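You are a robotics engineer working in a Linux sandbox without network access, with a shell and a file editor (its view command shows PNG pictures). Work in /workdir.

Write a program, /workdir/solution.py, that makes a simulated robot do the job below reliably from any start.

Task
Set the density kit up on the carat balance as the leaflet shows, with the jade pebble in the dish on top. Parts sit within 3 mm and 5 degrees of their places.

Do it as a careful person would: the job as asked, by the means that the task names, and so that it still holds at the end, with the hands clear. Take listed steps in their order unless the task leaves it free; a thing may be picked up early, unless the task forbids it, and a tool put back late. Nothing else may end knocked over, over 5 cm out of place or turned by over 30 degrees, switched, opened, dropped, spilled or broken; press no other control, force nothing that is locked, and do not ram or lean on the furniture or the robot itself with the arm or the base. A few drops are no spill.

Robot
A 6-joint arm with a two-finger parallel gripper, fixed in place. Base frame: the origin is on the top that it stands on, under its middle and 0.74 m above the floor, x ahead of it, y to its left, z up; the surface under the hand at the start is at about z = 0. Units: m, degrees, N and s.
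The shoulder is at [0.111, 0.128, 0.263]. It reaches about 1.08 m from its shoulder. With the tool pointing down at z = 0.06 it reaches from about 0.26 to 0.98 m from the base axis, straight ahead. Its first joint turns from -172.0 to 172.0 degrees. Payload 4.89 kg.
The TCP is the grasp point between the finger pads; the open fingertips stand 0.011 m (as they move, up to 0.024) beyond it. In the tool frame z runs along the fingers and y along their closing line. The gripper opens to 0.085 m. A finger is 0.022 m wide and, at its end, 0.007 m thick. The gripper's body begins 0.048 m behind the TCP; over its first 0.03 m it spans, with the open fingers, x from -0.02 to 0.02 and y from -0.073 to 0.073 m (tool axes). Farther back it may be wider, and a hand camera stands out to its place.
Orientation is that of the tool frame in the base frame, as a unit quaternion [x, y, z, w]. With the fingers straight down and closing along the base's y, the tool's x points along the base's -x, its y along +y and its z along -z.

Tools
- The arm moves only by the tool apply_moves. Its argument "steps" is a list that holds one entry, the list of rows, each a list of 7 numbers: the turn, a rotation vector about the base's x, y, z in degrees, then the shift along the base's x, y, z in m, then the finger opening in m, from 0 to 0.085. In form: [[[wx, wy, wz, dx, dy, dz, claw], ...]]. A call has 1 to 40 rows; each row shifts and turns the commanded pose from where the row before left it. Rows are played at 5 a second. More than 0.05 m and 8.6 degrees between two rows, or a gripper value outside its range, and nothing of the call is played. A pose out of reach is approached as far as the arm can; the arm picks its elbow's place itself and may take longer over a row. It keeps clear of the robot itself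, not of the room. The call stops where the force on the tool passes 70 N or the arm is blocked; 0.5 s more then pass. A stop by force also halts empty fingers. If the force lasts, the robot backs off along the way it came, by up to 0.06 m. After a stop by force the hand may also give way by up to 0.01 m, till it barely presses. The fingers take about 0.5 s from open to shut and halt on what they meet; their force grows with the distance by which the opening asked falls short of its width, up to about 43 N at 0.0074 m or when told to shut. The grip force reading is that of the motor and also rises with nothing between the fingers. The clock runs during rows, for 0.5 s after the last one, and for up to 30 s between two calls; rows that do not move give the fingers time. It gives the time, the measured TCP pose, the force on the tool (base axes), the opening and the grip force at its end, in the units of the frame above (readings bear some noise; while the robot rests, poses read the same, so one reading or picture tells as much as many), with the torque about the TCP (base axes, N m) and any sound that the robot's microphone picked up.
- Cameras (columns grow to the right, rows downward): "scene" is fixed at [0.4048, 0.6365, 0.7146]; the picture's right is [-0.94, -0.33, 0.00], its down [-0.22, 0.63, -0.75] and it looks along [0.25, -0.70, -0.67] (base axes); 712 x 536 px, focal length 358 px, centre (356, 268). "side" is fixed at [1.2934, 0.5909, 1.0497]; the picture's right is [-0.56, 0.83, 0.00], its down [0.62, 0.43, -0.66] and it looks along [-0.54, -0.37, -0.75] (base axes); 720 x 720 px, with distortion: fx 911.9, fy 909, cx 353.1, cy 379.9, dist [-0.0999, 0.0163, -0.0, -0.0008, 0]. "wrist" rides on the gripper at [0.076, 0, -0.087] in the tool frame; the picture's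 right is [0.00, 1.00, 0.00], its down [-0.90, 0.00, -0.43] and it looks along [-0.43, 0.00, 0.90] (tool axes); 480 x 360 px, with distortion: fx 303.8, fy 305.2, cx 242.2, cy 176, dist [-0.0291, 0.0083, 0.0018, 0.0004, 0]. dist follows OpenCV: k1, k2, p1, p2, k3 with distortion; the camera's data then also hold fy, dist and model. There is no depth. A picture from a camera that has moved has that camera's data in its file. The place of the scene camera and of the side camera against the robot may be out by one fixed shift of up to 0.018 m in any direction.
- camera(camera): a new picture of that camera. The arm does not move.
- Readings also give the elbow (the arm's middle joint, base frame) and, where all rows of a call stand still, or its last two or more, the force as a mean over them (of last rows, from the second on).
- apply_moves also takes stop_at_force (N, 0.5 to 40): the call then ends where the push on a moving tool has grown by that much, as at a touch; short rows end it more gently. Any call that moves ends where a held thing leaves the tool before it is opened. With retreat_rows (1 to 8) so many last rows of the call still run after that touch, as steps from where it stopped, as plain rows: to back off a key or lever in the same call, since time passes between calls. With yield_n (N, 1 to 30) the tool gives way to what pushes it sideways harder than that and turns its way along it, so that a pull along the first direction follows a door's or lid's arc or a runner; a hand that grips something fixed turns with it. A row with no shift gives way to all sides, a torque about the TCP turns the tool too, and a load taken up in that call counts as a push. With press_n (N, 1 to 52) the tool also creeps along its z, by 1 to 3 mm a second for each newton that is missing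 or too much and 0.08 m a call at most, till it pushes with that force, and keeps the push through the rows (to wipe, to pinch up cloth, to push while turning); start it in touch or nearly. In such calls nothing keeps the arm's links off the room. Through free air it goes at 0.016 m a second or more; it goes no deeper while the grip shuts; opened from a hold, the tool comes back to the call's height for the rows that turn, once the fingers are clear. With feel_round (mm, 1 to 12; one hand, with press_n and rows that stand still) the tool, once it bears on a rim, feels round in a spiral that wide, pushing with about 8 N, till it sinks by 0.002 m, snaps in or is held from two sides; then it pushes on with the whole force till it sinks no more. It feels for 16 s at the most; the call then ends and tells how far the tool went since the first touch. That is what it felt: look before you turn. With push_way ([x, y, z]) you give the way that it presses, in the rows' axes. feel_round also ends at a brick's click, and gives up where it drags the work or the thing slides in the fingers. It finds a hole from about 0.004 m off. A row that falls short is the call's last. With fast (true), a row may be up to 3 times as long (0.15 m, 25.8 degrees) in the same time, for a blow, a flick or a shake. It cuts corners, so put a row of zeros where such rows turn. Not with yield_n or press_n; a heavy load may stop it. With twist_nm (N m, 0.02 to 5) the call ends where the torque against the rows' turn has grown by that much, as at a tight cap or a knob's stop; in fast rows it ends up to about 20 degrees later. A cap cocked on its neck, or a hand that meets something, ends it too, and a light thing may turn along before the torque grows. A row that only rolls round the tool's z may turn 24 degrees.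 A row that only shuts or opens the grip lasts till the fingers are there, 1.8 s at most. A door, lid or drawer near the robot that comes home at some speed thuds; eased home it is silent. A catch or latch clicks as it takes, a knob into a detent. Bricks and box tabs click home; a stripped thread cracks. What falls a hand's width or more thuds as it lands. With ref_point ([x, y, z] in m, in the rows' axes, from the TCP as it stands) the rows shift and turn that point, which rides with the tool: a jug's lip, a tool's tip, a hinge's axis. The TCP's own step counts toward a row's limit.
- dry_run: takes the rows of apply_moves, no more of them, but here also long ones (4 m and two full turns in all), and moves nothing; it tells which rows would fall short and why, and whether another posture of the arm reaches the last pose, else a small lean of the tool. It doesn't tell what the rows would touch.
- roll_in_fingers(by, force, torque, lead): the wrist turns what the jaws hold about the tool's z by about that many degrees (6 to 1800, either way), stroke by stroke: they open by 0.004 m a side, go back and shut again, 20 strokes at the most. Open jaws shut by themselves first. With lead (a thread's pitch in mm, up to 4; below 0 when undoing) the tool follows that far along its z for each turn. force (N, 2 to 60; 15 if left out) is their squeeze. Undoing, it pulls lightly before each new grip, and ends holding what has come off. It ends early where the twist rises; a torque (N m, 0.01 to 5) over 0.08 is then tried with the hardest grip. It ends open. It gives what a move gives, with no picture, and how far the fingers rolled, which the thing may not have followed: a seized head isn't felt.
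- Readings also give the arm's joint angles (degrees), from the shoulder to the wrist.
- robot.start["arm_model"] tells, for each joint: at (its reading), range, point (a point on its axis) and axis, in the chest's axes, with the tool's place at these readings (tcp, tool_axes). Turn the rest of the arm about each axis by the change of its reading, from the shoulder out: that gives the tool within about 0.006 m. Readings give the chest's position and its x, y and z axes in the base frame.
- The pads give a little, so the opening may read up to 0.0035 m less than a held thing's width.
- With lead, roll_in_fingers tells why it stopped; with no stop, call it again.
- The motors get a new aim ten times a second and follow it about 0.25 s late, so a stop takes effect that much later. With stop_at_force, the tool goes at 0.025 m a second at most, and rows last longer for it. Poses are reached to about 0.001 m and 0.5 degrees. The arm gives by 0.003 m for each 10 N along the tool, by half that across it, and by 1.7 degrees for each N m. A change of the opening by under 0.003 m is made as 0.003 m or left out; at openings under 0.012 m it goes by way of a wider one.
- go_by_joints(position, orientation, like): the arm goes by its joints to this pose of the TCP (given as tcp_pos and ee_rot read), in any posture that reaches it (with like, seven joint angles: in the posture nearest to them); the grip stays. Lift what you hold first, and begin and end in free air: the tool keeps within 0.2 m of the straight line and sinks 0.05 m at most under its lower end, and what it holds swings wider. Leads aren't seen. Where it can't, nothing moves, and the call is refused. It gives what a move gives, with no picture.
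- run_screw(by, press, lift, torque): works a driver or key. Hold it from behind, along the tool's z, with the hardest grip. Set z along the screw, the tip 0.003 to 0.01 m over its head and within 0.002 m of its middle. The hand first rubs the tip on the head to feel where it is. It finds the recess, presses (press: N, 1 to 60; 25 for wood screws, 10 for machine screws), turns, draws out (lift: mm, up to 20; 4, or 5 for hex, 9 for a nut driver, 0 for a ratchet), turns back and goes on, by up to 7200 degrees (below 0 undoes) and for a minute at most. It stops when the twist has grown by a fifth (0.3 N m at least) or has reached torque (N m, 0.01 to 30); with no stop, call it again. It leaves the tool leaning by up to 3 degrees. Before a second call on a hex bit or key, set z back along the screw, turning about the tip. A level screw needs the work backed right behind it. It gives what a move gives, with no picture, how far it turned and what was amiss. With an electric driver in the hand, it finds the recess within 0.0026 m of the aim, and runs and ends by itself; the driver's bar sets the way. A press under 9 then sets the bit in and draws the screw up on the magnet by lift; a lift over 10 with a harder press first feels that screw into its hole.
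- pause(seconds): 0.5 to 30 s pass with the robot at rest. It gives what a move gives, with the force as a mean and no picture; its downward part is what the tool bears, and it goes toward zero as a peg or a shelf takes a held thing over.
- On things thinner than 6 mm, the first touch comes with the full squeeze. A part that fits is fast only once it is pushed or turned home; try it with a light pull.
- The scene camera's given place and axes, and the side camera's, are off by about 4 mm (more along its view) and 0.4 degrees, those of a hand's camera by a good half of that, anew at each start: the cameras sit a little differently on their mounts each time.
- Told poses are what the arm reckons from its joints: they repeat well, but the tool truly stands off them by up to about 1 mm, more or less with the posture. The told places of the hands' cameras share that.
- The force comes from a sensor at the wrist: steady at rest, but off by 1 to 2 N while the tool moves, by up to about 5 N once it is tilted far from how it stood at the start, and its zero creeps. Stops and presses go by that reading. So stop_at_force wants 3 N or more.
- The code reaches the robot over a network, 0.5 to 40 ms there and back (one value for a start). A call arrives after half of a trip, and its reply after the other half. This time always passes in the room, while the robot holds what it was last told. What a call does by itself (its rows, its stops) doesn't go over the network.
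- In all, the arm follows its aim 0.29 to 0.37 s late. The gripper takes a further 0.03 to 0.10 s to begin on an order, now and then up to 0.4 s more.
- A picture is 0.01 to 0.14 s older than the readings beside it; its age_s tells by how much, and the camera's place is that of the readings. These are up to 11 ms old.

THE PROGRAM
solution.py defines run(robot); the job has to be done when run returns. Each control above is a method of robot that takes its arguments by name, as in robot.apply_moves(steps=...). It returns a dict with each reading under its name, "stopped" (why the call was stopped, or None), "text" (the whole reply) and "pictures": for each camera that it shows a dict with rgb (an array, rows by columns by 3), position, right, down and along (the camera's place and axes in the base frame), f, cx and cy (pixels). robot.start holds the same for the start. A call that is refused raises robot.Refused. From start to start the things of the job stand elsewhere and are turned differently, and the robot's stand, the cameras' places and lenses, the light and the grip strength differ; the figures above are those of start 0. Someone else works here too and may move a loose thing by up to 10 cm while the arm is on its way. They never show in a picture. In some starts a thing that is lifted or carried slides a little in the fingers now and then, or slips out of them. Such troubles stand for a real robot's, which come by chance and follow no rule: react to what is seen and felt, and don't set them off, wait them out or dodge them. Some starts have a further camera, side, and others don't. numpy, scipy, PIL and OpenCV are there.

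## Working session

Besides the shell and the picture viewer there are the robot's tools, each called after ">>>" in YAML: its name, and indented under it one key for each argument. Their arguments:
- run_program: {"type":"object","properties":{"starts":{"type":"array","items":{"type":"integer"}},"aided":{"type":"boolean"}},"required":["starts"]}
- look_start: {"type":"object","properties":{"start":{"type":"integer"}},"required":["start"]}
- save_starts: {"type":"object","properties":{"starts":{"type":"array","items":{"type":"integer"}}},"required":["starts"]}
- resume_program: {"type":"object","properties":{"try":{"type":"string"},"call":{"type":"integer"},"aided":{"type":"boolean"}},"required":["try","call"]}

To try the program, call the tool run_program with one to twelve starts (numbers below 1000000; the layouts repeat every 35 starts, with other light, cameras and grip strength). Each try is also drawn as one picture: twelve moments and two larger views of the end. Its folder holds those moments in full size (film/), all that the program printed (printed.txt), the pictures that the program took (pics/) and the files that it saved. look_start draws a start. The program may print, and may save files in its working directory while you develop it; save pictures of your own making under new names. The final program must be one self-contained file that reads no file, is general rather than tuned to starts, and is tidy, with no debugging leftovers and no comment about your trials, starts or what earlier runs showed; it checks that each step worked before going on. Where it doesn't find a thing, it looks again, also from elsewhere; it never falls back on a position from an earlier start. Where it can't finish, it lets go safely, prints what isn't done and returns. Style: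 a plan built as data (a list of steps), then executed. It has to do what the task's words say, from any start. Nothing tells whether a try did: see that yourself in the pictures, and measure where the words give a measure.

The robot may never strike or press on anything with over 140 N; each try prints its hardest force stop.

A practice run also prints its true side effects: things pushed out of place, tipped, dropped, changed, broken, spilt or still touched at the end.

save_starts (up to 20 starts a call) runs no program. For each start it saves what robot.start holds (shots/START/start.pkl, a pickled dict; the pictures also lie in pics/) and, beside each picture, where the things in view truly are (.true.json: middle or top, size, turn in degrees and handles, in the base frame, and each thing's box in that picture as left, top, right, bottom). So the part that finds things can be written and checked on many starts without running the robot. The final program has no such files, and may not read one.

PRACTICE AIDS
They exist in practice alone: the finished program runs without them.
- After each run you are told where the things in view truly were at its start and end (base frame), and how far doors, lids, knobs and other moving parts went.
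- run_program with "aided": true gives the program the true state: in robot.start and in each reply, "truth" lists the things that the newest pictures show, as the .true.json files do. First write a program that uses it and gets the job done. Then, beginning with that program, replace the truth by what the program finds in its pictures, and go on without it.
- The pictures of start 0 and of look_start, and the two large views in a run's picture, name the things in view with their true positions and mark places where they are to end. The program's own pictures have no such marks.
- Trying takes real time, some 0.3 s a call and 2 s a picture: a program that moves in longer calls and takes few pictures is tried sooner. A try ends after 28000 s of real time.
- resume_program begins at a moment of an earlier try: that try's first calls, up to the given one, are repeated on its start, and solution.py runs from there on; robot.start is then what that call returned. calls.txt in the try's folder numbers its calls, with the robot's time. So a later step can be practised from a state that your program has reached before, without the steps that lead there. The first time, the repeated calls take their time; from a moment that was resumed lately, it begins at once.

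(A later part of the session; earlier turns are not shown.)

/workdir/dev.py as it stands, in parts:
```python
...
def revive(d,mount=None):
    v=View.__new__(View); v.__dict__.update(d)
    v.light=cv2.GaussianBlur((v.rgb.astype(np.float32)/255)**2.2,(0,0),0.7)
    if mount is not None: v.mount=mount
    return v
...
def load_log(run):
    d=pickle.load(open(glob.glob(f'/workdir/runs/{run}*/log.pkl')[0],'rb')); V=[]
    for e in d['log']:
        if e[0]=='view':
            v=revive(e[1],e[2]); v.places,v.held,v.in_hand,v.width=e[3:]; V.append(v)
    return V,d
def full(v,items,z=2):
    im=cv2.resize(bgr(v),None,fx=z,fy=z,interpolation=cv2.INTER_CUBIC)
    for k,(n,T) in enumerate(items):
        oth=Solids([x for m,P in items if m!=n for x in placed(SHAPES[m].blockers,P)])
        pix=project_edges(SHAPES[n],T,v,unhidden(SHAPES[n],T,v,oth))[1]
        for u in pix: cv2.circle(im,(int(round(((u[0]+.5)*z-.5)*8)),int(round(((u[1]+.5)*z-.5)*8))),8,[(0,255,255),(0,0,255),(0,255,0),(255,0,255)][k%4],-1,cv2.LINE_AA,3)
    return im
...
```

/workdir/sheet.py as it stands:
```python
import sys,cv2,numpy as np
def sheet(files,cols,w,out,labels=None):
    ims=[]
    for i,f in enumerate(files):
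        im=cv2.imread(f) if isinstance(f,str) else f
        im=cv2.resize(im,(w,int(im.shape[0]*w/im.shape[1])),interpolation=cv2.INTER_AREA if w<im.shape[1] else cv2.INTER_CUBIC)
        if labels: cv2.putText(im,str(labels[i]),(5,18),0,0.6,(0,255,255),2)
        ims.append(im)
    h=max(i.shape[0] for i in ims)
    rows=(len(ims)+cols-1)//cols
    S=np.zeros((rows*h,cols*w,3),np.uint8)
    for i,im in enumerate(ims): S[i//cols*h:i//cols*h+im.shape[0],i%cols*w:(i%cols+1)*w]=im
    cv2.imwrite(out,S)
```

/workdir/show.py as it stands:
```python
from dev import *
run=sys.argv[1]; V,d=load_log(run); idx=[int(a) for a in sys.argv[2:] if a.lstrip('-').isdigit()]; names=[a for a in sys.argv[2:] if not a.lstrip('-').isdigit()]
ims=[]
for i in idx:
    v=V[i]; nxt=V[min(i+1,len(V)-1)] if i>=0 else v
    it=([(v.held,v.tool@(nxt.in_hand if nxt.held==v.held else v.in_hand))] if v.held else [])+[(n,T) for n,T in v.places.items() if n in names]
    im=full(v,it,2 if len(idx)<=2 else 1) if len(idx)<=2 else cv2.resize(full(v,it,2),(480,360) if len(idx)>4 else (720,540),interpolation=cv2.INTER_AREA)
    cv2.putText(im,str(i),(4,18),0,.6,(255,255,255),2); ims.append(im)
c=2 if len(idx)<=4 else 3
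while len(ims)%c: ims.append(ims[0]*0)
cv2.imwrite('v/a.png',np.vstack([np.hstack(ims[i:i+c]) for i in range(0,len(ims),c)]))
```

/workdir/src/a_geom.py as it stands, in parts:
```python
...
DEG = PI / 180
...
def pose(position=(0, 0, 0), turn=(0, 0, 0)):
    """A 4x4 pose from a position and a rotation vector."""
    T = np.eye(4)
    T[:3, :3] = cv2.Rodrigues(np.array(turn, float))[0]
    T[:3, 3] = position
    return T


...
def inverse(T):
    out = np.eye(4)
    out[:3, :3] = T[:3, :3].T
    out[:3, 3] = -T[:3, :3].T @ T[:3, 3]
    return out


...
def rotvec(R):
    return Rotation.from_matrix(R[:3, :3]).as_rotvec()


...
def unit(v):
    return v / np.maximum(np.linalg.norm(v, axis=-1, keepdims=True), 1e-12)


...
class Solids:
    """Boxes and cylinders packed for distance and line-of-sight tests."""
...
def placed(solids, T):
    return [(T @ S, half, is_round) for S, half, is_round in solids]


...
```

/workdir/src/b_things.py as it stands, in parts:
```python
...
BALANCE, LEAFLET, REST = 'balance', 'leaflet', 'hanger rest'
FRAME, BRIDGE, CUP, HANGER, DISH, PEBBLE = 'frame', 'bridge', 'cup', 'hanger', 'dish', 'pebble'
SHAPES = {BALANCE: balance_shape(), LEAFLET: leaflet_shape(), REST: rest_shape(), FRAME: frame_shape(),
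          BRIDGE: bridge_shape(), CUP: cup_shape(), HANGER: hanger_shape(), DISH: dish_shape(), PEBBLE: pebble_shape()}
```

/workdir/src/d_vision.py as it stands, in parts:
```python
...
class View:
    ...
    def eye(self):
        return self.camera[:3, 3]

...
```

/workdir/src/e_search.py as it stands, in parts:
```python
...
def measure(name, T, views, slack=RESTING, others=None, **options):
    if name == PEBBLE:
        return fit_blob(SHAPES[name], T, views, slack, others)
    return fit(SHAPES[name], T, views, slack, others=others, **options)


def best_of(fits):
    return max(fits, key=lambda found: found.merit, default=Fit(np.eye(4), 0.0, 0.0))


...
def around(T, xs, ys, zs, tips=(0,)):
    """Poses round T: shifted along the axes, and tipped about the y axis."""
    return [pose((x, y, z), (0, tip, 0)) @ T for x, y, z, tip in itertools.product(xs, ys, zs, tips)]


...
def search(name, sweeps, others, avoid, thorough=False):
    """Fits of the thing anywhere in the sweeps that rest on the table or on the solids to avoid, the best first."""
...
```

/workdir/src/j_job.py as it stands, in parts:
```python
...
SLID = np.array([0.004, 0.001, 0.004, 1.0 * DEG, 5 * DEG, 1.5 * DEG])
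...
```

```bash
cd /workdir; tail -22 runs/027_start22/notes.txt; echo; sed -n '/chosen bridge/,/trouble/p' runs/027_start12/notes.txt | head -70
```

```text
[90|255] target bridge s0.62 n0.3 c0.8 d[0.  0.6 0. ] r[-0.  0. -0.]
[90|261] aligned cup d[-0.4 -0.6  7.9] r[-0.2 -0.2  0.2] F[0.7, 0.96, -0.89] None
[90|262] lowered cup d[-0.8 -0.4  0.4] r[-0.2 -0.2  0.2] F[0.63, 0.64, -0.33] None
[91|263] in hand cup s0.88 n0.6 c1.0 d[-0.1  0.1 -0. ] r[ 0. -0.  0.]
[94|273] seated cup s0.73 n3.4 c1.0 [498.6  35.   94.3] y0.3 t0.2 [1.3 0.4 1. ]
[96|277] locate hanger s0.84 n1.8 c0.9 d[ 0.3 -0.5 -0.1] r[ 0. -0. -0.]
[96|277] chosen hanger at [  0.   0. 109.] w0.018 o0.044 lean 0 cost 0.0 
[97|280] hover hanger s0.84 n0.7 c0.9 d[0.1 0.3 0. ] r[-0.  -0.   0.4]
[98|282] hover hanger s0.90 n0.5 c0.9 d[0.  0.1 0. ] r[ 0. -0.  0.]
[98|287] gripped hanger w0.0179 claw0.0100 f29.4 F[0.6, 0.5, -0.7]
[99|290] in hand hanger s0.84 n0.2 c0.8 d[-0.4  0.2 -0. ] r[ 0.  -0.   0.1]
[100|292] in hand hanger s0.41 n0.2 c0.9 d[ 0.9 -0.2  0. ] r[-0. -0.  0.]
[100|292] in hand? hanger s0.84 n0.3 c0.9 d[-0.2  1.1  6.5] r[-0.5  0.1  0.1]
[100|292] event hanger slid
[100|292] target frame s0.73 n0.1 c1.0 d[ 0.1 -0.1  0. ] r[0. 0. 0.]
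[100|293] trouble hanger 
[100|294] event hanger slipped [0.501 0.035 0.18 ]
[103|301] seated cup s0.67 n3.1 c1.0 [498.2  35.3  93.5] y0.3 t0.2 [1.6 0.5 0.9]
[107|309] seek hanger s0.30 n1.7 c0.6 [ 418.2 -154.8   10. ] y146.5 t2.5
[113|321] seek hanger s0.33 n1.5 c0.5 [478.6  -8.5  63.1] y177.7 t0.1
[119|333] seek hanger s0.32 n1.8 c0.3 [535.9  36.5  76.3] y-122.4 t62.0
[125|346] seek hanger s0.31 n5.0 c0.3 [522.6 106.5  63.3] y166.0 t0.1

[26|65] chosen bridge at [ 0. 35. 35.] w0.0576 o0.084 lean 0 cost 0.0 
[27|68] hover bridge s0.69 n0.6 c0.9 d[ 0.5  0.  -0. ] r[-0.   0.  -0.2]
[28|70] hover bridge s0.68 n0.6 c0.9 d[1.  0.2 0. ] r[ 0.  -0.  -0.4]
[28|74] gripped bridge w0.0581 claw0.0496 f26.0 F[0.2, 0.3, 0.6]
[29|77] in hand bridge s0.59 n0.4 c0.9 d[-0.2 -0.1 -0. ] r[ 0.   0.1 -0.6]
[29|77] in hand? bridge s0.68 n0.4 c0.9 d[ 1.4 -0.  -0.9] r[-0.3  1.1  0.1]
[30|79] in hand bridge s0.60 n0.4 c0.5 d[-0.1 -0.1 -0. ] r[ 0.   0.  -0.2]
[30|79] in hand? bridge s0.70 n0.4 c0.5 d[ 1.  -0.  -0.7] r[-0.2  1.   0.2]
[30|79] target balance s0.73 n0.4 c1.0 d[ 0.1  0.  -0. ] r[ 0.  -0.  -0.2]
[31|81] in hand bridge s0.58 n0.4 c0.5 d[-0.  -0.1 -0. ] r[-0.   0.   0.8]
[31|81] in hand? bridge s0.67 n0.4 c0.5 d[ 1.4 -0.1 -0.9] r[-0.2  1.1  0. ]
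[32|83] in hand bridge s0.58 n0.4 c0.5 d[ 0.  -0.1 -0. ] r[-0.   0.   0.4]
[32|83] in hand? bridge s0.67 n0.4 c0.5 d[ 1.5 -0.  -0.9] r[-0.2  1.1  0. ]
[32|83] target balance s0.53 n0.2 c1.0 d[ 0.6 -0.2 -0. ] r[ 0. -0.  0.]
[32|86] aligned bridge d[ 0.2 -0.5  8.9] r[ 0.   0.3 -0.1] F[0.38, 0.7, -0.88] None
[32|87] lowered bridge d[0.6 0.4 4.4] r[-0.1 -0.2 -0.2] F[0.3, 0.5, 0.6] stopped in row 13:
[32|88] lowered bridge d[0.7 0.5 4.4] r[-0.1 -0.2 -0.3] F[0.6, 0.4, 0.8] stopped in row 7: 
[33|89] in hand bridge s0.58 n0.4 c0.5 d[ 0. -0. -0.] r[-0.   0.   0.5]
[33|89] in hand? bridge s0.65 n0.4 c0.5 d[ 1.2 -0.  -0.8] r[-0.2  1.  -0.1]
[33|89] event bridge not in: 0.0008 0.0045 0.3
[34|92] in hand bridge s0.58 n0.4 c0.5 d[ 0.  -0.1 -0. ] r[-0.  -0.   0.4]
[34|92] in hand? bridge s0.68 n0.4 c0.5 d[ 1.5 -0.  -0.9] r[-0.2  1.  -0. ]
[34|92] target balance s0.52 n0.2 c1.0 d[ 0.6 -0.2  0. ] r[-0. -0.  0.]
[34|94] aligned bridge d[-0.8 -0.5  9.3] r[ 0.1 -0.1 -0.1] F[0.35, 0.43, -1.65] None
[34|95] lowered bridge d[-0.8 -0.4  5.1] r[ 0.1 -0.1 -0.1] F[0.5, 1.4, -0.4] stopped in row 13:
[34|96] lowered bridge d[-0.7 -0.   4.3] r[ 0.2  0.  -0.3] F[0.6, 1.6, -0.6] stopped in row 8: 
[34|97] lowered bridge d[-0.6  0.2  4.2] r[ 0.2  0.  -0.3] F[0.4, 1.4, -0.3] stopped in row 7: 
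[35|98] in hand bridge s0.59 n0.4 c0.5 d[-0.2 -0.1 -0. ] r[ 0.   0.1 -0.8]
[35|98] in hand? bridge s0.65 n0.4 c0.5 d[ 1.5 -0.  -1. ] r[-0.3  1.2  0.2]
[35|98] event bridge not in: 0.0007 0.0043 0.9
[36|101] in hand bridge s0.57 n0.4 c0.5 d[-0.1 -0.1 -0. ] r[-0.   0.  -0.6]
[36|101] in hand? bridge s0.65 n0.4 c0.5 d[ 1.5 -0.  -0.9] r[-0.2  1.2  0.1]
[36|101] target balance s0.51 n0.2 c1.0 d[ 0.6 -0.2  0. ] r[ 0. -0.  0.]
[36|102] aligned bridge d[-0.3 -1.   8.5] r[-0.   0.  -0.3] F[0.28, 0.51, -1.41] None
[36|103] lowered bridge d[-0.  -0.8  5.3] r[ 0.1 -0.1 -0.3] F[0.3, 0.4, 0.5] stopped in row 13:
[36|104] lowered bridge d[ 0.1 -1.   5.1] r[-0.  -0.2 -0.3] F[0.8, 0.5, 0.0] stopped in row 7: 
[37|105] in hand bridge s0.63 n0.4 c0.5 d[-0.4 -0.1 -0. ] r[ 0.   0.1 -0.8]
[37|105] in hand? bridge s0.67 n0.4 c0.5 d[ 1.5 -0.  -1. ] r[-0.2  1.1  0.1]
[37|105] event bridge not in: 0.0006 0.0052 0.1
[38|108] in hand bridge s0.58 n0.4 c0.5 d[-0.4 -0.1 -0. ] r[ 0.   0.1 -0.8]
[38|108] in hand? bridge s0.67 n0.4 c0.5 d[ 1.4 -0.  -1. ] r[-0.2  0.9  0. ]
[38|108] target balance s0.53 n0.2 c1.0 d[ 0.4  0.5 -0. ] r[ 0. -0. -0.]
[38|108] aligned bridge d[-0.6 -0.7  8.9] r[-0.  -0.1  0. ] F[0.26, 0.57, -1.32] None
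[38|109] lowered bridge d[-0.5 -0.9  5.1] r[-0.2 -0.2 -0. ] F[0.8, 0.6, 0.4] stopped in row 11:
[38|110] lowered bridge d[-0.4 -0.9  5.1] r[-0.2 -0.2 -0. ] F[1.1, 0.4, 0.7] stopped in row 7: 
[39|111] in hand bridge s0.59 n0.4 c0.5 d[-0.5 -0.1 -0. ] r[ 0.   0.1 -1. ]
[39|111] in hand? bridge s0.67 n0.4 c0.5 d[ 1.4 -0.1 -1.1] r[-0.   0.9  0.1]
[39|111] event bridge not in: 0.0008 0.0052 0.2
[40|114] in hand bridge s0.58 n0.4 c0.5 d[-0.5 -0.1 -0. ] r[ 0.   0.1 -0.9]
[40|114] in hand? bridge s0.67 n0.4 c0.5 d[ 1.4 -0.1 -1.1] r[-0.2  0.9  0.1]
[40|114] target balance s0.50 n0.2 c1.0 d[ 0.4 -0.1  0. ] r[ 0.  -0.   0.1]
[40|120] aligned bridge d[ 1.2 -0.3  9. ] r[-0.2 -0.2 -0. ] F[0.5, 0.42, -1.31] None
[40|121] lowered bridge d[ 0.4 -0.3  5.2] r[-0.2 -0.2 -0. ] F[0.0, 0.0, 0.1] stopped in row 13:
[40|122] lowered bridge d[ 0.5 -0.3  5.2] r[-0.2 -0.2 -0. ] F[0.2, 0.0, 0.5] stopped in row 8: 
[41|123] in hand bridge s0.58 n0.4 c0.5 d[-0.5 -0.1 -0. ] r[ 0.  0. -1.]
[41|123] in hand? bridge s0.67 n0.4 c0.5 d[ 1.4 -0.1 -1.2] r[-0.2  0.6  0.2]
[41|123] event bridge not in: 0.0004 0.0053 0.1
[42|126] in hand bridge s0.57 n0.4 c0.5 d[-0.5 -0.1 -0. ] r[-0.   0.  -0.9]
[42|126] in hand? bridge s0.68 n0.4 c0.5 d[ 1.4 -0.1 -1.2] r[0.  0.7 0.3]
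[42|126] target balance s0.55 n0.2 c1.0 d[ 0.4  0.8 -0. ] r[-0. -0.  0.]
[42|128] aligned bridge d[-0.5  1.3  8.9] r[ 0.2 -0.2  0.2] F[0.43, 0.09, -1.25] None
[42|129] lowered bridge d[-0.9  1.2  4. ] r[0.2 0.  0.2] F[0.3, 0.4, 0.3] stopped in row 14:
[42|130] lowered bridge d[-0.8  1.2  3.7] r[-0.   0.2  0. ] F[0.4, 0.7, -0.2] stopped in row 8: 
[43|131] in hand bridge s0.58 n0.4 c0.5 d[-0.3 -0.1 -0. ] r[-0.   0.  -0.8]
[43|131] in hand? bridge s0.66 n0.4 c0.5 d[ 1.3 -0.1 -1. ] r[-0.   0.7  0.1]
[43|131] event bridge not in: 0.0013 0.0038 0.3
[44|134] in hand bridge s0.58 n0.4 c0.5 d[-0.3 -0.1 -0. ] r[ 0.   0.  -0.7]
[44|134] in hand? bridge s0.66 n0.4 c0.5 d[ 1.5 -0.  -1.1] r[-0.3  1.1  0.2]
[44|134] target balance s0.57 n0.2 c1.0 d[ 0.5 -0.4 -0. ] r[ 0. -0.  0.]
[44|135] aligned bridge d[ 1.1 -0.3  8.6] r[-0.  -0.3 -0. ] F[0.37, 0.39, -1.53] None
```

```bash
cd /workdir && python show.py 027_start22 103 104 105 106 107 102 frame cup && cp v/a.png v/b.png && python show.py 027_start12 31 33 balance
```

```text
(no output)
```

View /workdir/v/b.png

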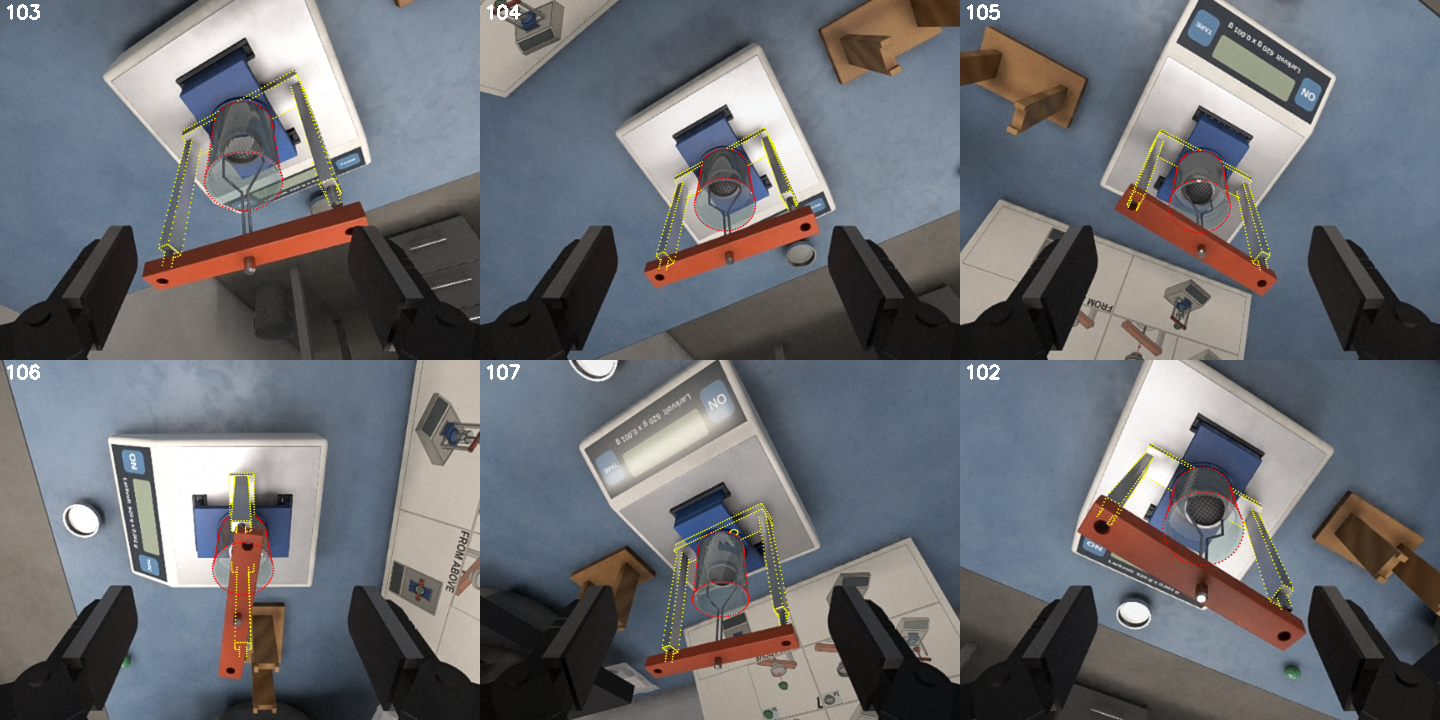

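View /workdir/v/a.png

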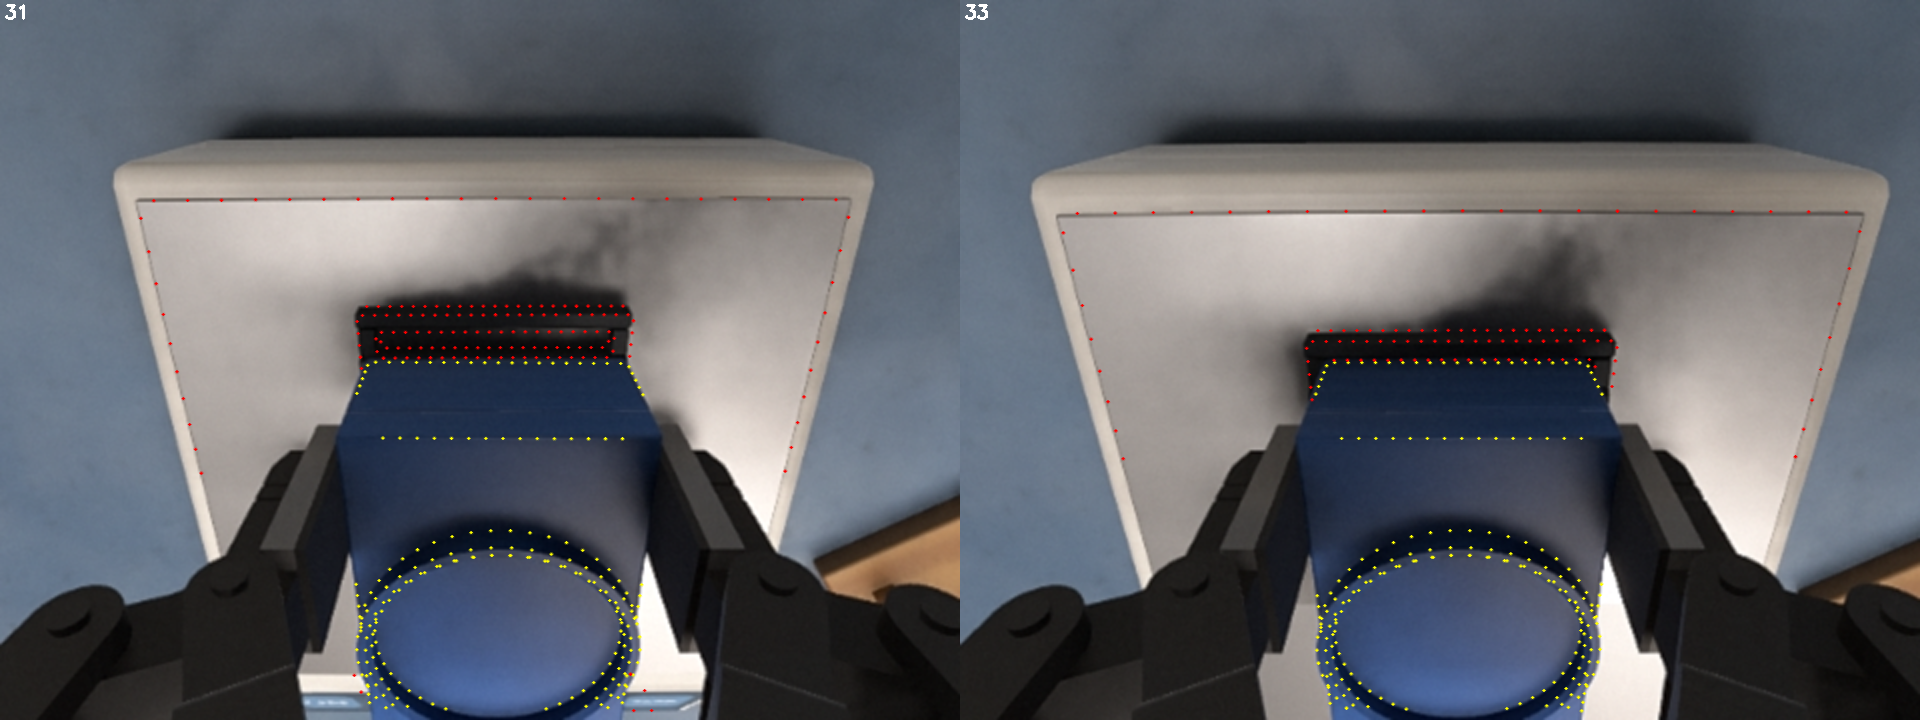

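```bash
cd /workdir && cat > t_z.py <<'E'
from dev import *
V,d=load_log('027_start12'); v=V[33]
g=lambda im:(255*(im/255.)**0.55).astype(np.uint8)
T0=v.tool@V[34].in_hand
notes=[e for e in d['log'] if e[0]=='note' and e[1].startswith('[33|') and 'in hand?' in e[1]]
T1=v.tool@notes[0][2]
ims=[]
for T in (T0,T1):
    im=full(v,[(BRIDGE,T),(BALANCE,v.places[BALANCE])],5)[150*5:360*5,150*5:340*5]
    ims.append(g(im))
cv2.imwrite('v/a.png',np.hstack(ims))
E
python t_z.py; grep -n "bridge" runs/027_start12/notes.txt | sed -n '1,6p;75,130p' | cut -c1-130 | grep -v "in hand?"
```

```text
3:[8|18] seek bridge s0.69 n4.2 c0.9 [761.3  95.7   1.4] y157.2 t0.2
26:[26|65] locate bridge s0.63 n1.4 c0.8 d[0.1 0.8 0.2] r[-0.  -0.  -0.4]
27:[26|65] chosen bridge at [ 0. 35. 35.] w0.0576 o0.084 lean 0 cost 0.0 
28:[27|68] hover bridge s0.69 n0.6 c0.9 d[ 0.5  0.  -0. ] r[-0.   0.  -0.2]
29:[28|70] hover bridge s0.68 n0.6 c0.9 d[1.  0.2 0. ] r[ 0.  -0.  -0.4]
30:[28|74] gripped bridge w0.0581 claw0.0496 f26.0 F[0.2, 0.3, 0.6]
108:[47|145] in hand bridge s0.58 n0.4 c0.5 d[-0.5 -0.1 -0. ] r[-0.   0.  -0.9]
110:[47|145] event bridge not in: 0.0013 0.0040 0.2
111:[48|148] in hand bridge s0.56 n0.4 c0.5 d[-0.5 -0.1 -0. ] r[-0.   0.  -0.9]
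114:[48|149] aligned bridge d[0.8 1.2 9.1] r[-0.2 -0.2 -0.2] F[0.46, -0.08, -1.04] None
115:[48|150] lowered bridge d[1.2 1.6 3.3] r[ 0.  -0.6 -0.1] F[0.9, 0.7, -0.4] stopped in row 17:
116:[48|151] lowered bridge d[1.2 1.3 1.9] r[-0.4 -0.4  0.1] F[0.5, -0.3, -1.8] stopped in row 10:
117:[48|152] lowered bridge d[1.2 1.2 1.5] r[-0.3 -0.5  0.1] F[0.46, 0.33, 0.55] None
118:[49|153] in hand bridge s0.44 n0.4 c0.5 d[-0.4  0.1 -0. ] r[-0.1  0.1 -0.9]
120:[49|153] event bridge slid
121:[49|153] event bridge not in: 0.0011 0.0036 0.7
122:[50|156] in hand bridge s0.66 n0.4 c0.5 d[ 0.1 -0.  -0. ] r[0. 0. 0.]
125:[50|158] aligned bridge d[-1.3 -0.9  8.9] r[ 0.2 -0.2 -0.2] F[0.24, 0.5, -1.58] None
126:[50|159] lowered bridge d[-1.  -1.2  5.7] r[ 0.1 -0.2 -0.2] F[0.5, 0.7, 0.5] stopped in row 11:
127:[50|160] lowered bridge d[-1.  -1.3  5.4] r[-0.2  0.1 -0.2] F[0.7, 0.7, 0.1] stopped in row 9: 
128:[51|161] in hand bridge s0.66 n0.4 c0.5 d[ 0.1 -0.  -0. ] r[0. 0. 0.]
130:[51|161] event bridge not in: 0.0015 0.0055 0.3
131:[51|162] trouble bridge 
132:[52|165] in hand bridge s0.67 n0.4 c0.5 d[-0.  0.  0.] r[-0.   0.   0.2]
134:[53|167] in hand bridge s0.46 n0.4 c0.6 d[ 1.1 -0.6  0. ] r[-0.   0.1  0.3]
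136:[53|167] event bridge slid
137:[54|169] in hand bridge s0.63 n0.4 c0.6 d[ 0. -0. -0.] r[ 0.  -0.  -0.1]
140:[59|187] locate bridge s0.63 n1.3 c0.9 d[0.2 0.4 1.1] r[-0.  -0.  -0.5]
141:[59|187] chosen bridge at [ 0. 35. 35.] w0.0576 o0.084 lean 0 cost 0.0 
142:[60|190] hover bridge s0.71 n0.6 c0.8 d[-0.5  0.1 -0. ] r[-0.   0.   0.4]
143:[61|192] hover bridge s0.72 n0.6 c0.8 d[-0.1  0.3  0. ] r[-0.   0.  -0.1]
144:[61|195] gripped bridge w0.0581 claw0.0496 f21.6 F[0.2, 0.1, -0.2]
145:[62|198] in hand bridge s0.62 n0.4 c0.6 d[ 0.1  0.  -0. ] r[-0.   0.2 -0.2]
147:[62|199] trouble bridge 
148:[62|200] event bridge slipped [ 0.756 -0.058  0.189]
150:[69|215] seek bridge s0.66 n2.8 c0.8 [ 773.9 -115.2    0.4] y67.3 t0.1
151:[71|219] locate bridge s0.61 n1.4 c0.9 d[ 0.3 -0.3  0.6] r[0. 0. 0.]
152:[71|219] chosen bridge at [ 0. 35. 35.] w0.0576 o0.084 lean 0 cost 0.0 
153:[72|222] hover bridge s0.74 n0.6 c0.9 d[0.5 0.3 0. ] r[-0.  0. -0.]
154:[73|224] hover bridge s0.69 n0.6 c0.9 d[ 0.9 -0.1  0. ] r[0. 0. 0.]
155:[73|228] gripped bridge w0.0581 claw0.0496 f26.6 F[0.3, 0.2, 0.5]
156:[73|230] trouble bridge 
157:[73|231] event bridge slipped [ 0.775 -0.115  0.067]
159:[80|247] seek bridge s0.66 n2.8 c0.8 [ 778.6 -116.5    0.6] y67.5 t0.2
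160:[82|251] locate bridge s0.71 n1.3 c0.9 d[ 0.2 -0.2  0.5] r[0. 0. 0.]
161:[82|251] chosen bridge at [-0. 35. 35.] w0.0576 o0.084 lean 0 cost 0.0 
162:[83|254] hover bridge s0.75 n0.6 c0.9 d[ 0.4 -0.4  0. ] r[ 0.  0. -0.]
163:[84|256] hover bridge s0.69 n0.6 c0.9 d[ 0.6 -0.6  0. ] r[ 0.   0.  -0.1]
164:[84|261] gripped bridge w0.0581 claw0.0496 f22.0 F[-0.8, -0.1, 1.2]
165:[85|264] in hand bridge s0.61 n0.4 c0.9 d[-0.5 -0.1 -0. ] r[-0.1  0.1  0.6]
167:[86|266] in hand bridge s0.65 n0.4 c0.9 d[-0.6 -0.1 -0. ] r[-0.   0.1  0.5]
```

View /workdir/v/a.png

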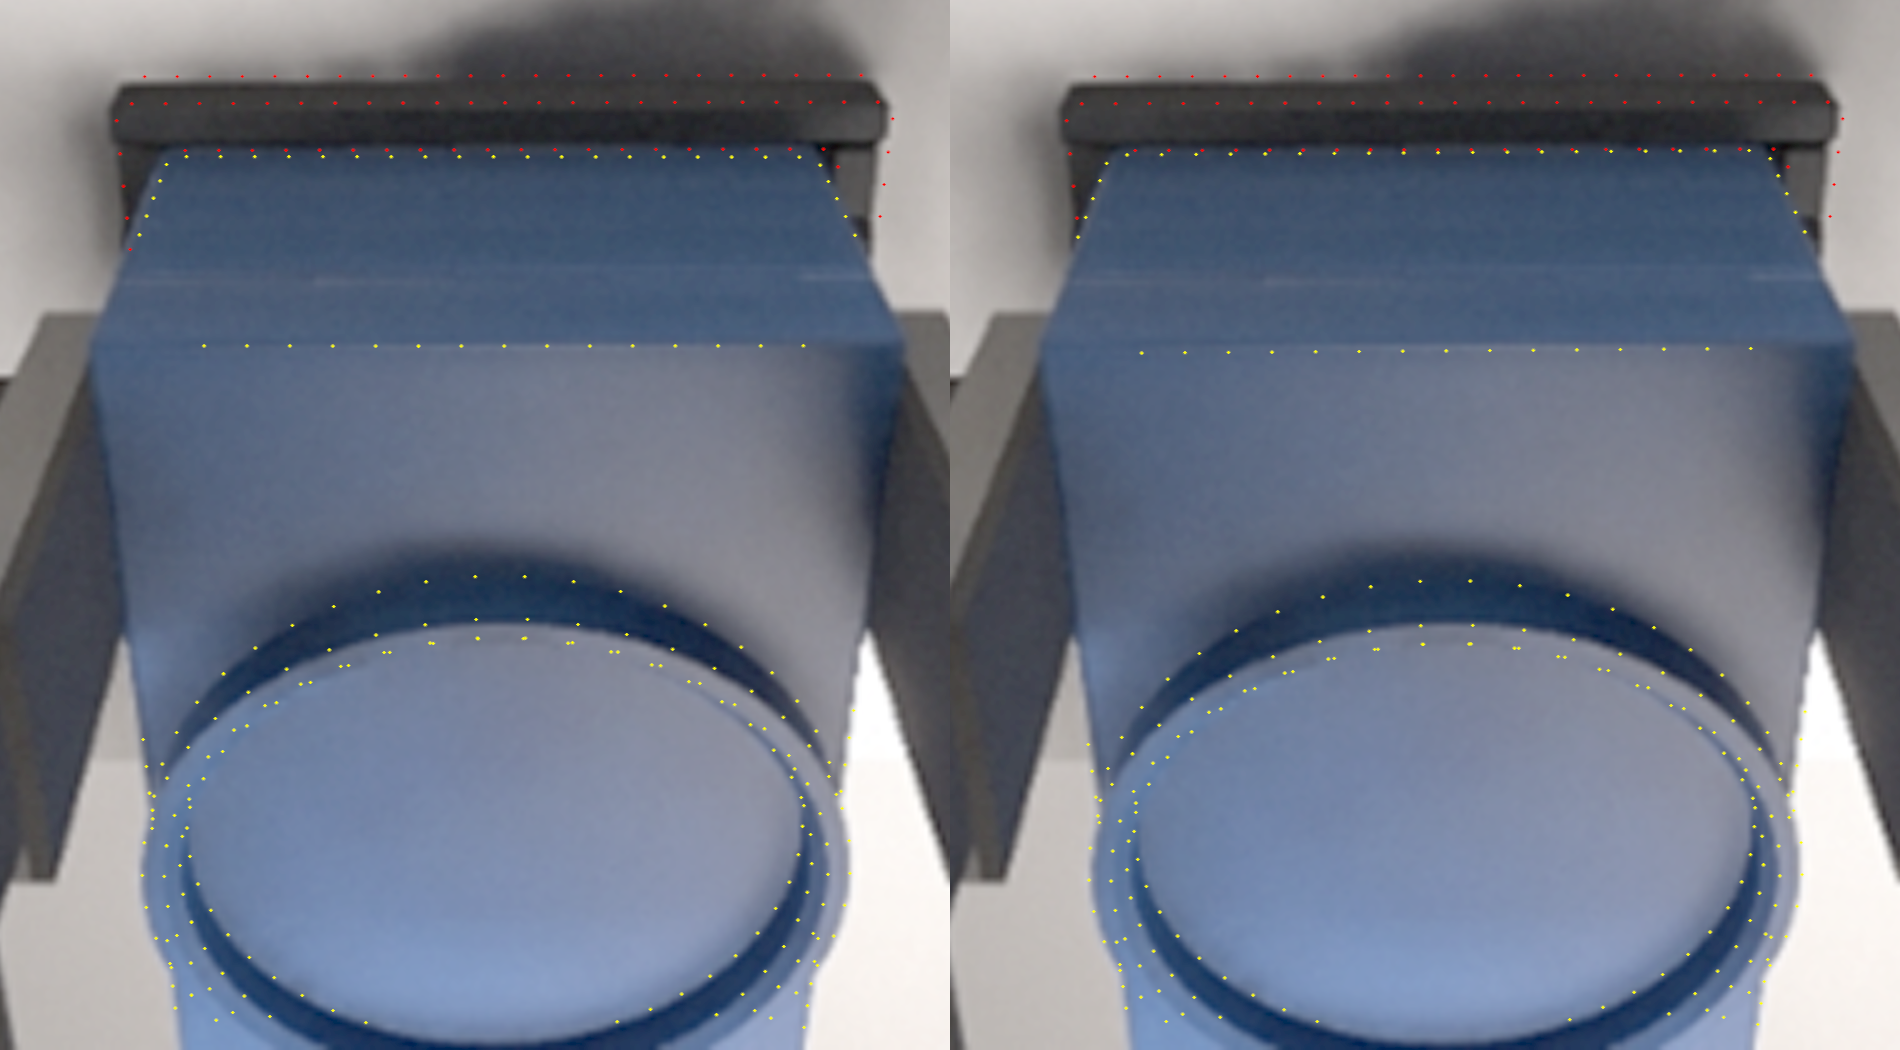

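```bash
cd /workdir && cat > t_stat.py <<'E'
from dev import *
import re
name=sys.argv[1]
for r in sorted(glob.glob('runs/02[14789]_*/log.pkl')+glob.glob('runs/03*/log.pkl')):
    d=pickle.load(open(r,'rb')); o=''; v=None; n=0
    for e in d['log']:
        if e[0]=='view': v=e
        elif f'aligned {name}' in e[1] or f'lowered {name}' in e[1]:
            x=np.array([float(a) for a in re.search(r'd\[([^\]]*)\]',e[1]).group(1).split()])
            R=v[1]['tool'][:3,:3]; ax=unit(R[:2,0]); ay=unit(R[:2,1])
            if 'aligned' in e[1]: n+=1
            if n<4: o+=(' |' if 'aligned' in e[1] else '>')+f'{x[:2]@ax:.1f},{x[:2]@ay:.1f}'+('' if 'aligned' in e[1] else f',{x[2]:.1f}')
    print(r.split('/')[1][0:3],r.split('start')[1][:-8],n,o)
E
python t_stat.py bridge
```

```text
021 38 0 
021 40 1  |0.2,0.3>0.4,0.2,0.8
021 44 1  |0.3,0.5>0.5,0.5,0.4
021 46 1  |-0.0,0.1>0.2,0.1,0.8
021 47 1  |0.0,-0.3>-0.2,-0.5,0.4
021 52 2  |0.3,0.3>-0.7,0.7,5.5>-0.7,0.7,5.5 |0.1,-0.3>0.2,-0.3,0.5
021 54 1  |-0.0,-0.4>-0.2,-0.7,3.8>-0.4,-0.6,0.5
021 59 1  |-0.2,-0.3>0.0,-0.2,0.7
021 62 1  |0.2,0.3>0.1,0.1,3.9>-0.0,0.6,0.2
021 63 2  |0.1,-0.4>0.3,-0.4,4.7>0.4,-0.6,4.7 |-0.0,0.8>-0.2,0.9,0.6
021 65 1  |0.1,-0.4>-0.4,0.1,0.2
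021 69 0 
024 104 1  |-0.0,-0.1>0.3,0.1,0.9
024 109 0 
024 111 0 
024 113 0 
024 115 1  |-0.2,-0.3>0.1,-0.4,3.0>1.2,-0.4,1.3
024 120 1  |-0.1,0.1>-0.3,-0.1,0.4
027 12 11  |0.5,-0.2>-0.4,-0.6,4.4>-0.5,-0.7,4.4 |0.5,0.8>0.4,0.8,5.1>-0.0,0.7,4.3>-0.2,0.6,4.2 |1.0,0.3>0.8,-0.0,5.3>1.0,-0.1,5.1
027 16 4  |0.6,0.2>0.5,0.2,5.4>0.5,0.2,5.4 |-0.4,-0.5>-0.8,0.2,3.2>-0.6,-0.7,1.3 |-1.0,0.0>0.0,0.0,4.1>-0.4,0.4,4.9
027 18 1  |0.0,0.4>0.2,0.5,1.7
027 20 1  |0.2,0.1>0.2,-0.1,0.0
027 21 1  |0.0,0.0>0.1,-0.0,0.6
027 22 1  |0.1,0.3>-0.2,0.4,0.4
027 23 1  |-0.3,-0.2>-0.2,-0.1,0.7
027 3 1  |-0.1,-0.6>-0.0,-0.4,0.4
027 4 1  |0.0,-0.4>-0.1,-0.0,0.6
027 6 2  |0.0,-0.5>-0.7,-0.6,3.9>-1.0,-0.9,3.4>-0.9,-0.6,2.6 |0.3,0.5>-0.1,0.6,1.1
027 8 1  |-0.1,-0.4>0.2,0.2,6.0>0.1,0.1,2.0>0.1,0.2,2.0
```

```bash
cd /workdir && cat > t_stat2.py <<'E'
from dev import *
name=sys.argv[1]
for r in sorted(glob.glob('runs/02[17]_*/log.pkl')):
    d=pickle.load(open(r,'rb')); o=''; g=None; n=0
    for e in d['log']:
        if e[0]=='view' and e[4]==name and g is not None and n<3:
            v=revive(e[1],e[2]); oth=Solids(placed([s for k,T in e[3].items() for s in placed(SHAPES[k].blockers,T)],inverse(v.tool))); v.tool=np.eye(4)
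            A=inverse(g); f=best_of(measure(name,T,[v],SLID*(1,1,1,1,.4,1),oth) for T in around(A,(-.001,.001),(0,),(-.001,.001)))
            o+=f' |s{f.support:.2f} {((f.pose-A)[:3,3]*1000).round(1)}{(rotvec(f.pose[:3,:3]@A[:3,:3].T)/DEG).round(1)}'; n+=1
        elif e[0]=='note' and f'chosen {name}' in e[1] and g is None: g=e[2]
    print(r.split('start')[1][:-8],o)
E
python t_stat2.py bridge
```

```text
38 
40  |s0.66 [-0.1 -0.1  0.5][-0.   0.7  0.2] |s0.62 [ 0.2 -0.2  0.3][-0.2  1.  -0.2] |s0.64 [-0.1 -0.1  0.5][-0.1  0.8  0. ]
44  |s0.70 [ 0.  -0.   0.3][-0.1  0.3 -0.2] |s0.73 [-0.1 -0.   0.3][-0.2  0.3 -0.1] |s0.72 [-0.1  0.   0.3][-0.2  0.3 -0.2]
46  |s0.70 [-0.7 -0.1  0.3][0.1 0.7 0.1] |s0.73 [-0.3  0.   0. ][0.2 0.8 0.3] |s0.75 [-0.6  0.   0.2][-0.1  0.7  0.1]
47  |s0.73 [ 0.  -0.  -0.4][0.2 0.5 0.2] |s0.73 [ 0.5  0.  -0.7][ 0.   0.7 -0.1] |s0.75 [ 0.3  0.  -0.5][0.  0.6 0.1]
52  |s0.66 [-0.5 -0.   0.6][0.2 0.4 0.1] |s0.69 [-0.5  0.   0.7][0.  0.5 0.1] |s0.66 [-0.3 -0.   0.6][0.2 0.5 0.2]
54  |s0.74 [ 0.2 -0.3  0.2][ 0.1  0.4 -0.4] |s0.78 [ 0.3 -0.3  0.2][ 0.1  0.5 -0.5] |s0.78 [ 0.3 -0.3  0.3][ 0.1  0.5 -0.5]
59  |s0.72 [0.6 0.  1.2][-0.3  0.4  0.2] |s0.75 [0.7 0.  1.2][-0.1  0.3 -0.1] |s0.70 [0.7 0.  1.2][-0.4  0.5  0.2]
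62  |s0.63 [ 0.7 -0.2 -0.1][0.  0.7 0.4] |s0.67 [ 1.4 -0.2 -0.4][0.4 1.1 0.2] |s0.65 [ 1.2 -0.2 -0.3][0.5 1.  0.5]
63  |s0.66 [ 0.6 -0.1  0.3][0.2 0.7 0.3] |s0.70 [ 0.  -0.   0.6][-0.3  0.8  0. ] |s0.67 [ 0.7 -0.1  0.2][ 0.1  1.  -0.3]
65  |s0.71 [ 1.2  0.1 -0.1][-0.2  1.  -0. ] |s0.70 [ 1.4  0.  -0.2][-0.   1.2 -0.2] |s0.67 [1.  0.1 0. ][ 0.1  0.9 -0. ]
69 
12  |s0.68 [ 1.  -0.  -0.8][-0.   0.9  0.1] |s0.70 [ 0.8 -0.  -0.6][0.1 1.  0.1] |s0.67 [ 1.1  0.  -0.8][-0.   1.  -0.1]
16  |s0.72 [ 1.2  0.1 -1.1][-0.1  0.6 -0.1] |s0.73 [ 1.   0.1 -1. ][-0.   0.7 -0.1] |s0.69 [ 1.1  0.1 -1. ][ 0.   0.8 -0.1]
18  |s0.66 [ 0.1  0.1 -0. ][ 0.4 -0.4 -0.3] |s0.68 [-0.3  0.2  0.2][ 0.1  0.  -0.2] |s0.68 [ 0.5  0.1 -0.3][0.1 0.3 0.1]
20  |s0.67 [-0.5 -0.1  0.5][0.2 0.6 0.3] |s0.71 [ 0.1 -0.1  0.2][-0.1  0.8  0.1] |s0.72 [-0.5 -0.1  0.5][0.1 0.6 0.3]
21  |s0.64 [-0.   0.1 -0.1][ 0.3  0.8 -0.1] |s0.66 [ 0.3  0.2 -0.2][ 0.1  1.3 -0. ] |s0.63 [0.  0.1 0. ][ 0.2  1.2 -0.1]
22  |s0.61 [1.  0.4 2.2][-0.2  2.2 -0.2] |s0.21 [ 2.  -0.4  1.9][-0.3  0.2 -0.2] |s0.23 [-1.9 -0.3 -2.1][-0.5 -0.   0.6]
23  |s0.74 [ 0.3  0.2 -0.3][-0.3  0.6 -0.2] |s0.53 [2.9 0.5 0.3][-0.3  3.6  0. ] |s0.52 [ 2.9  0.1 -1.4][-0.2  2.   0.5]
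3  |s0.71 [-0.4  0.1  0.3][ 0.  -0.3  0.1] |s0.73 [-0.7  0.2  0.4][-0.3 -0.  -0.2] |s0.72 [-0.3  0.1  0.2][-0.2  0.2  0.1]
4  |s0.65 [ 1.   0.1 -1.1][-0.1  1.  -0.1] |s0.61 [1.3 0.1 1.1][-0.2  1.9 -0. ] |s0.60 [1.4 0.  1. ][ 0.3  2.1 -0. ]
6  |s0.68 [-0.1 -0.1 -0.8][ 0.1  0.1 -0. ] |s0.73 [ 0.  -0.  -0.8][-0.2  0.6 -0.5] |s0.71 [-0.1 -0.  -0.7][-0.2  0.6 -0.1]
8  |s0.64 [-0.7  0.2  0.6][0.1 0.5 0.1] |s0.71 [-0.3  0.2  0.3][-0.1  0.7 -0.1] |s0.69 [-0.8  0.2  0.5][0.1 0.4 0.1]
```

```bash
cd /workdir && sed -i 's/and n<3:/and n<2:/' t_stat2.py && (OMP_NUM_THREADS=1 python t_stat2.py frame > /tmp/a.txt & OMP_NUM_THREADS=1 python t_stat2.py hanger > /tmp/b.txt; wait); cat /tmp/a.txt /tmp/b.txt | grep '|'; for n in frame cup hanger dish; do python t_stat.py $n | awk -v n=$n '{c[$3]++} END{printf n": "; for(k in c) printf k" tries x"c[k]"; "; print ""}'; done
```

```text
38  |s0.79 [0.  0.1 0.2][ 0.3 -0.2  0.1]
40  |s0.90 [ 0.1 -0.4  0. ][ 0.1 -0.2 -0.1] |s0.80 [ 0.1 -0.4  0.1][ 0.2 -0.  -0.1]
44  |s0.93 [ 0.1 -0.7  0.2][ 0.2 -0.6 -0.3] |s0.85 [ 0.2 -0.9 -0.1][ 0.4 -0.6 -0.2]
46  |s0.93 [ 1.1 -0.8 -1. ][ 0.4  0.1 -0. ] |s0.82 [ 0.9 -0.7 -0.5][ 0.4  0.  -0. ]
47  |s0.93 [-1.3 -0.1  0.2][ 0.  -0.4  0.1] |s0.83 [-1.4 -0.4  0.1][ 0.3 -0.4  0.2]
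52  |s0.90 [ 0.5 -0.4  0.1][ 0.3 -0.3  0.1] |s0.85 [ 0.7 -0.7  3.8][ 0.5 -0.1  0.1]
54  |s0.96 [ 0.   0.2 -0.3][-0.  -0.1 -0.1] |s0.90 [-0.   0.2 -0.2][-0.  -0.1 -0.1]
59  |s0.91 [ 2.1 -0.6 -1.5][ 0.3  0.5 -0. ] |s0.85 [ 2.1 -0.6 -1.2][ 0.4  0.5 -0. ]
62  |s0.90 [-0.5 -0.4 -1.2][ 0.2 -0.2  0.3] |s0.84 [-0.6 -0.4 -0.6][ 0.3 -0.1  0.2]
63  |s0.82 [ 0.5  0.4 -0.3][-0.8  0.1 -0.2] |s0.83 [0.2 0.1 0.4][-0.1 -0.1  0.1]
65  |s0.91 [ 0.3 -0.6  0.2][ 0.2 -0.3 -0.3] |s0.85 [ 0.3 -0.7  0.2][ 0.4 -0.2 -0.2]
12  |s0.82 [ 0.2  0.5 -0.1][ 0.1 -0.2  0.3] |s0.79 [ 0.5  0.7 -0.6][-0.   0.3  0.2]
16  |s0.84 [-1.   0.2 -0.5][-0.5 -0.1 -0.3] |s0.81 [-1.1  0.2 -0.5][-0.4 -0.1 -0.4]
18  |s0.87 [ 0.4 -0.   0.6][ 0.1 -0.1  0.1] |s0.84 [ 0.2 -0.1  1. ][ 0.6 -0.3  0.3]
20  |s0.91 [ 1.1 -0.5 -1.2][0.4 0.2 0.1] |s0.85 [ 1.  -0.5 -1.1][0.4 0.2 0.2]
21  |s0.91 [-0.3 -0.4 -0.6][ 0.2 -0.1  0.1] |s0.82 [-0.4 -0.4 -0.3][ 0.3 -0.1  0.1]
22  |s0.84 [-0.7  0.3  0.2][-0.3 -0.1  0.1] |s0.79 [-0.9  0.2  0.4][ 0.4 -0.3  0.3]
23  |s0.93 [-0.3  0.1  0.2][-0.2 -0.1 -0.2] |s0.86 [-0.4  0.   0.6][-0.1 -0.2 -0.2]
3  |s0.85 [-1.2  0.   0.7][ 0.  -0.5  0.1] |s0.87 [-1.2 -0.   0.7][ 0.2 -0.4  0.1]
4  |s0.77 [ 0.3 -0.4  0.9][ 0.2 -0.2 -0.2] |s0.86 [ 0.4 -0.6  0.6][ 0.3 -0.3 -0.1]
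6  |s0.88 [ 1.1  0.3 -1. ][-0.6  0.2 -0.1] |s0.88 [ 0.8  0.2 -0.3][ 0.1 -0.2  0.1]
8  |s0.93 [-0.8  0.8  0.1][-0.3 -0.1  0.1] |s0.89 [-0.8  0.8  0.1][-0.3 -0.2  0.1]
40  |s0.81 [-0.6 -0.9  0.2][ 0.5 -0.1 -0.2] |s0.75 [-0.8 -0.7  0.4][ 0.3 -0.2 -0.2]
44  |s0.80 [-0.8 -0.   0.7][-0.1 -0.2 -0.1] |s0.82 [-0.9 -0.   0.8][-0.  -0.1 -0.1]
46  |s0.84 [-0.3  0.1  1.3][ 0.  -0.2 -0.1] |s0.82 [-0.4  0.1  1.3][-0.  -0.2 -0.1]
52  |s0.78 [-0.5 -0.4  0.2][ 0.3  0.1 -0.1] |s0.78 [-1.1  0.4  0.5][-0.1 -0.2 -0.1]
54  |s0.84 [-0.6  0.6  0.6][-0.3 -0.1 -0.1] |s0.86 [-0.5  0.6  0.5][-0.2 -0.1 -0.1]
59  |s0.84 [-0.9 -0.1 -0.2][ 0.1 -0.2  0.1] |s0.82 [-0.9 -0.4 -0.2][ 0.3 -0.1 -0. ]
62  |s0.83 [0.9 0.2 0.7][-0.1  0.2  0.1] |s0.83 [0.7 0.4 0.8][-0.2  0.   0.1]
63  |s0.86 [ 0.5  0.6 -0.3][-0.4  0.2 -0. ] |s0.81 [ 0.2  0.  -0.1][-0.1 -0.  -0. ]
65  |s0.77 [-0.2  0.1  0.4][-0.1 -0.2 -0.2] |s0.77 [-0.1 -0.   0.3][ 0.  -0.2 -0.1]
12  |s0.81 [0.7 0.  0.3][-0.1  0.2  0.2] |s0.78 [-0.1  0.   4.8][-0.   0.5  0.1]
16  |s0.87 [-0.4  0.  -0.1][ 0.   0.  -0.3] |s0.82 [-0.7  0.   0.1][ 0.  -0.1 -0.3]
18  |s0.86 [-0.4  0.   0.4][ 0. -0.  0.] |s0.82 [-0.7  0.   0.6][ 0.  -0.2  0.1]
20  |s0.83 [-0.4  0.   0.4][ 0.1  0.1 -0.1] |s0.79 [-0.8  0.1  0.6][ 0.1 -0.  -0.1]
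21  |s0.81 [-0.5 -0.   0.7][0.  0.1 0.1] |s0.74 [-1.  0.  1.][ 0.  -0.1  0.1]
22  |s0.86 [-0.1  0.1  0.4][-0.   0.  -0.1] |s0.63 [-3.3 -0.2  5.5][ 0.2 -1.7 -0.1]
23  |s0.85 [1.  0.  0.4][-0.1  0.4 -0.1] |s0.83 [ 0.9 -0.1  0.5][-0.   0.4 -0.1]
3  |s0.85 [-0.1 -0.3  0.2][ 0.2 -0.2 -0.1] |s0.83 [-0.4 -0.4  0.5][ 0.3 -0.3 -0.1]
4  |s0.85 [-0.4 -0.   0.7][ 0.1 -0.2 -0.2] |s0.81 [-0.7  0.2  0.9][-0.  -0.4 -0.2]
6  |s0.84 [-0.5 -0.4  0.4][ 0.2 -0.1  0. ] |s0.83 [-0.4 -0.5  0.3][ 0.2 -0.   0. ]
8  |s0.81 [ 0.3  0.1 -0.3][0.1 0.1 0.1] |s0.83 [0.8 0.1 0.4][0.  0.5 0.2]
frame: 0 tries x4; 1 tries x25; 
cup: 0 tries x7; 1 tries x22; 
hanger: 0 tries x8; 1 tries x21; 
dish: 0 tries x8; 1 tries x21; 
```

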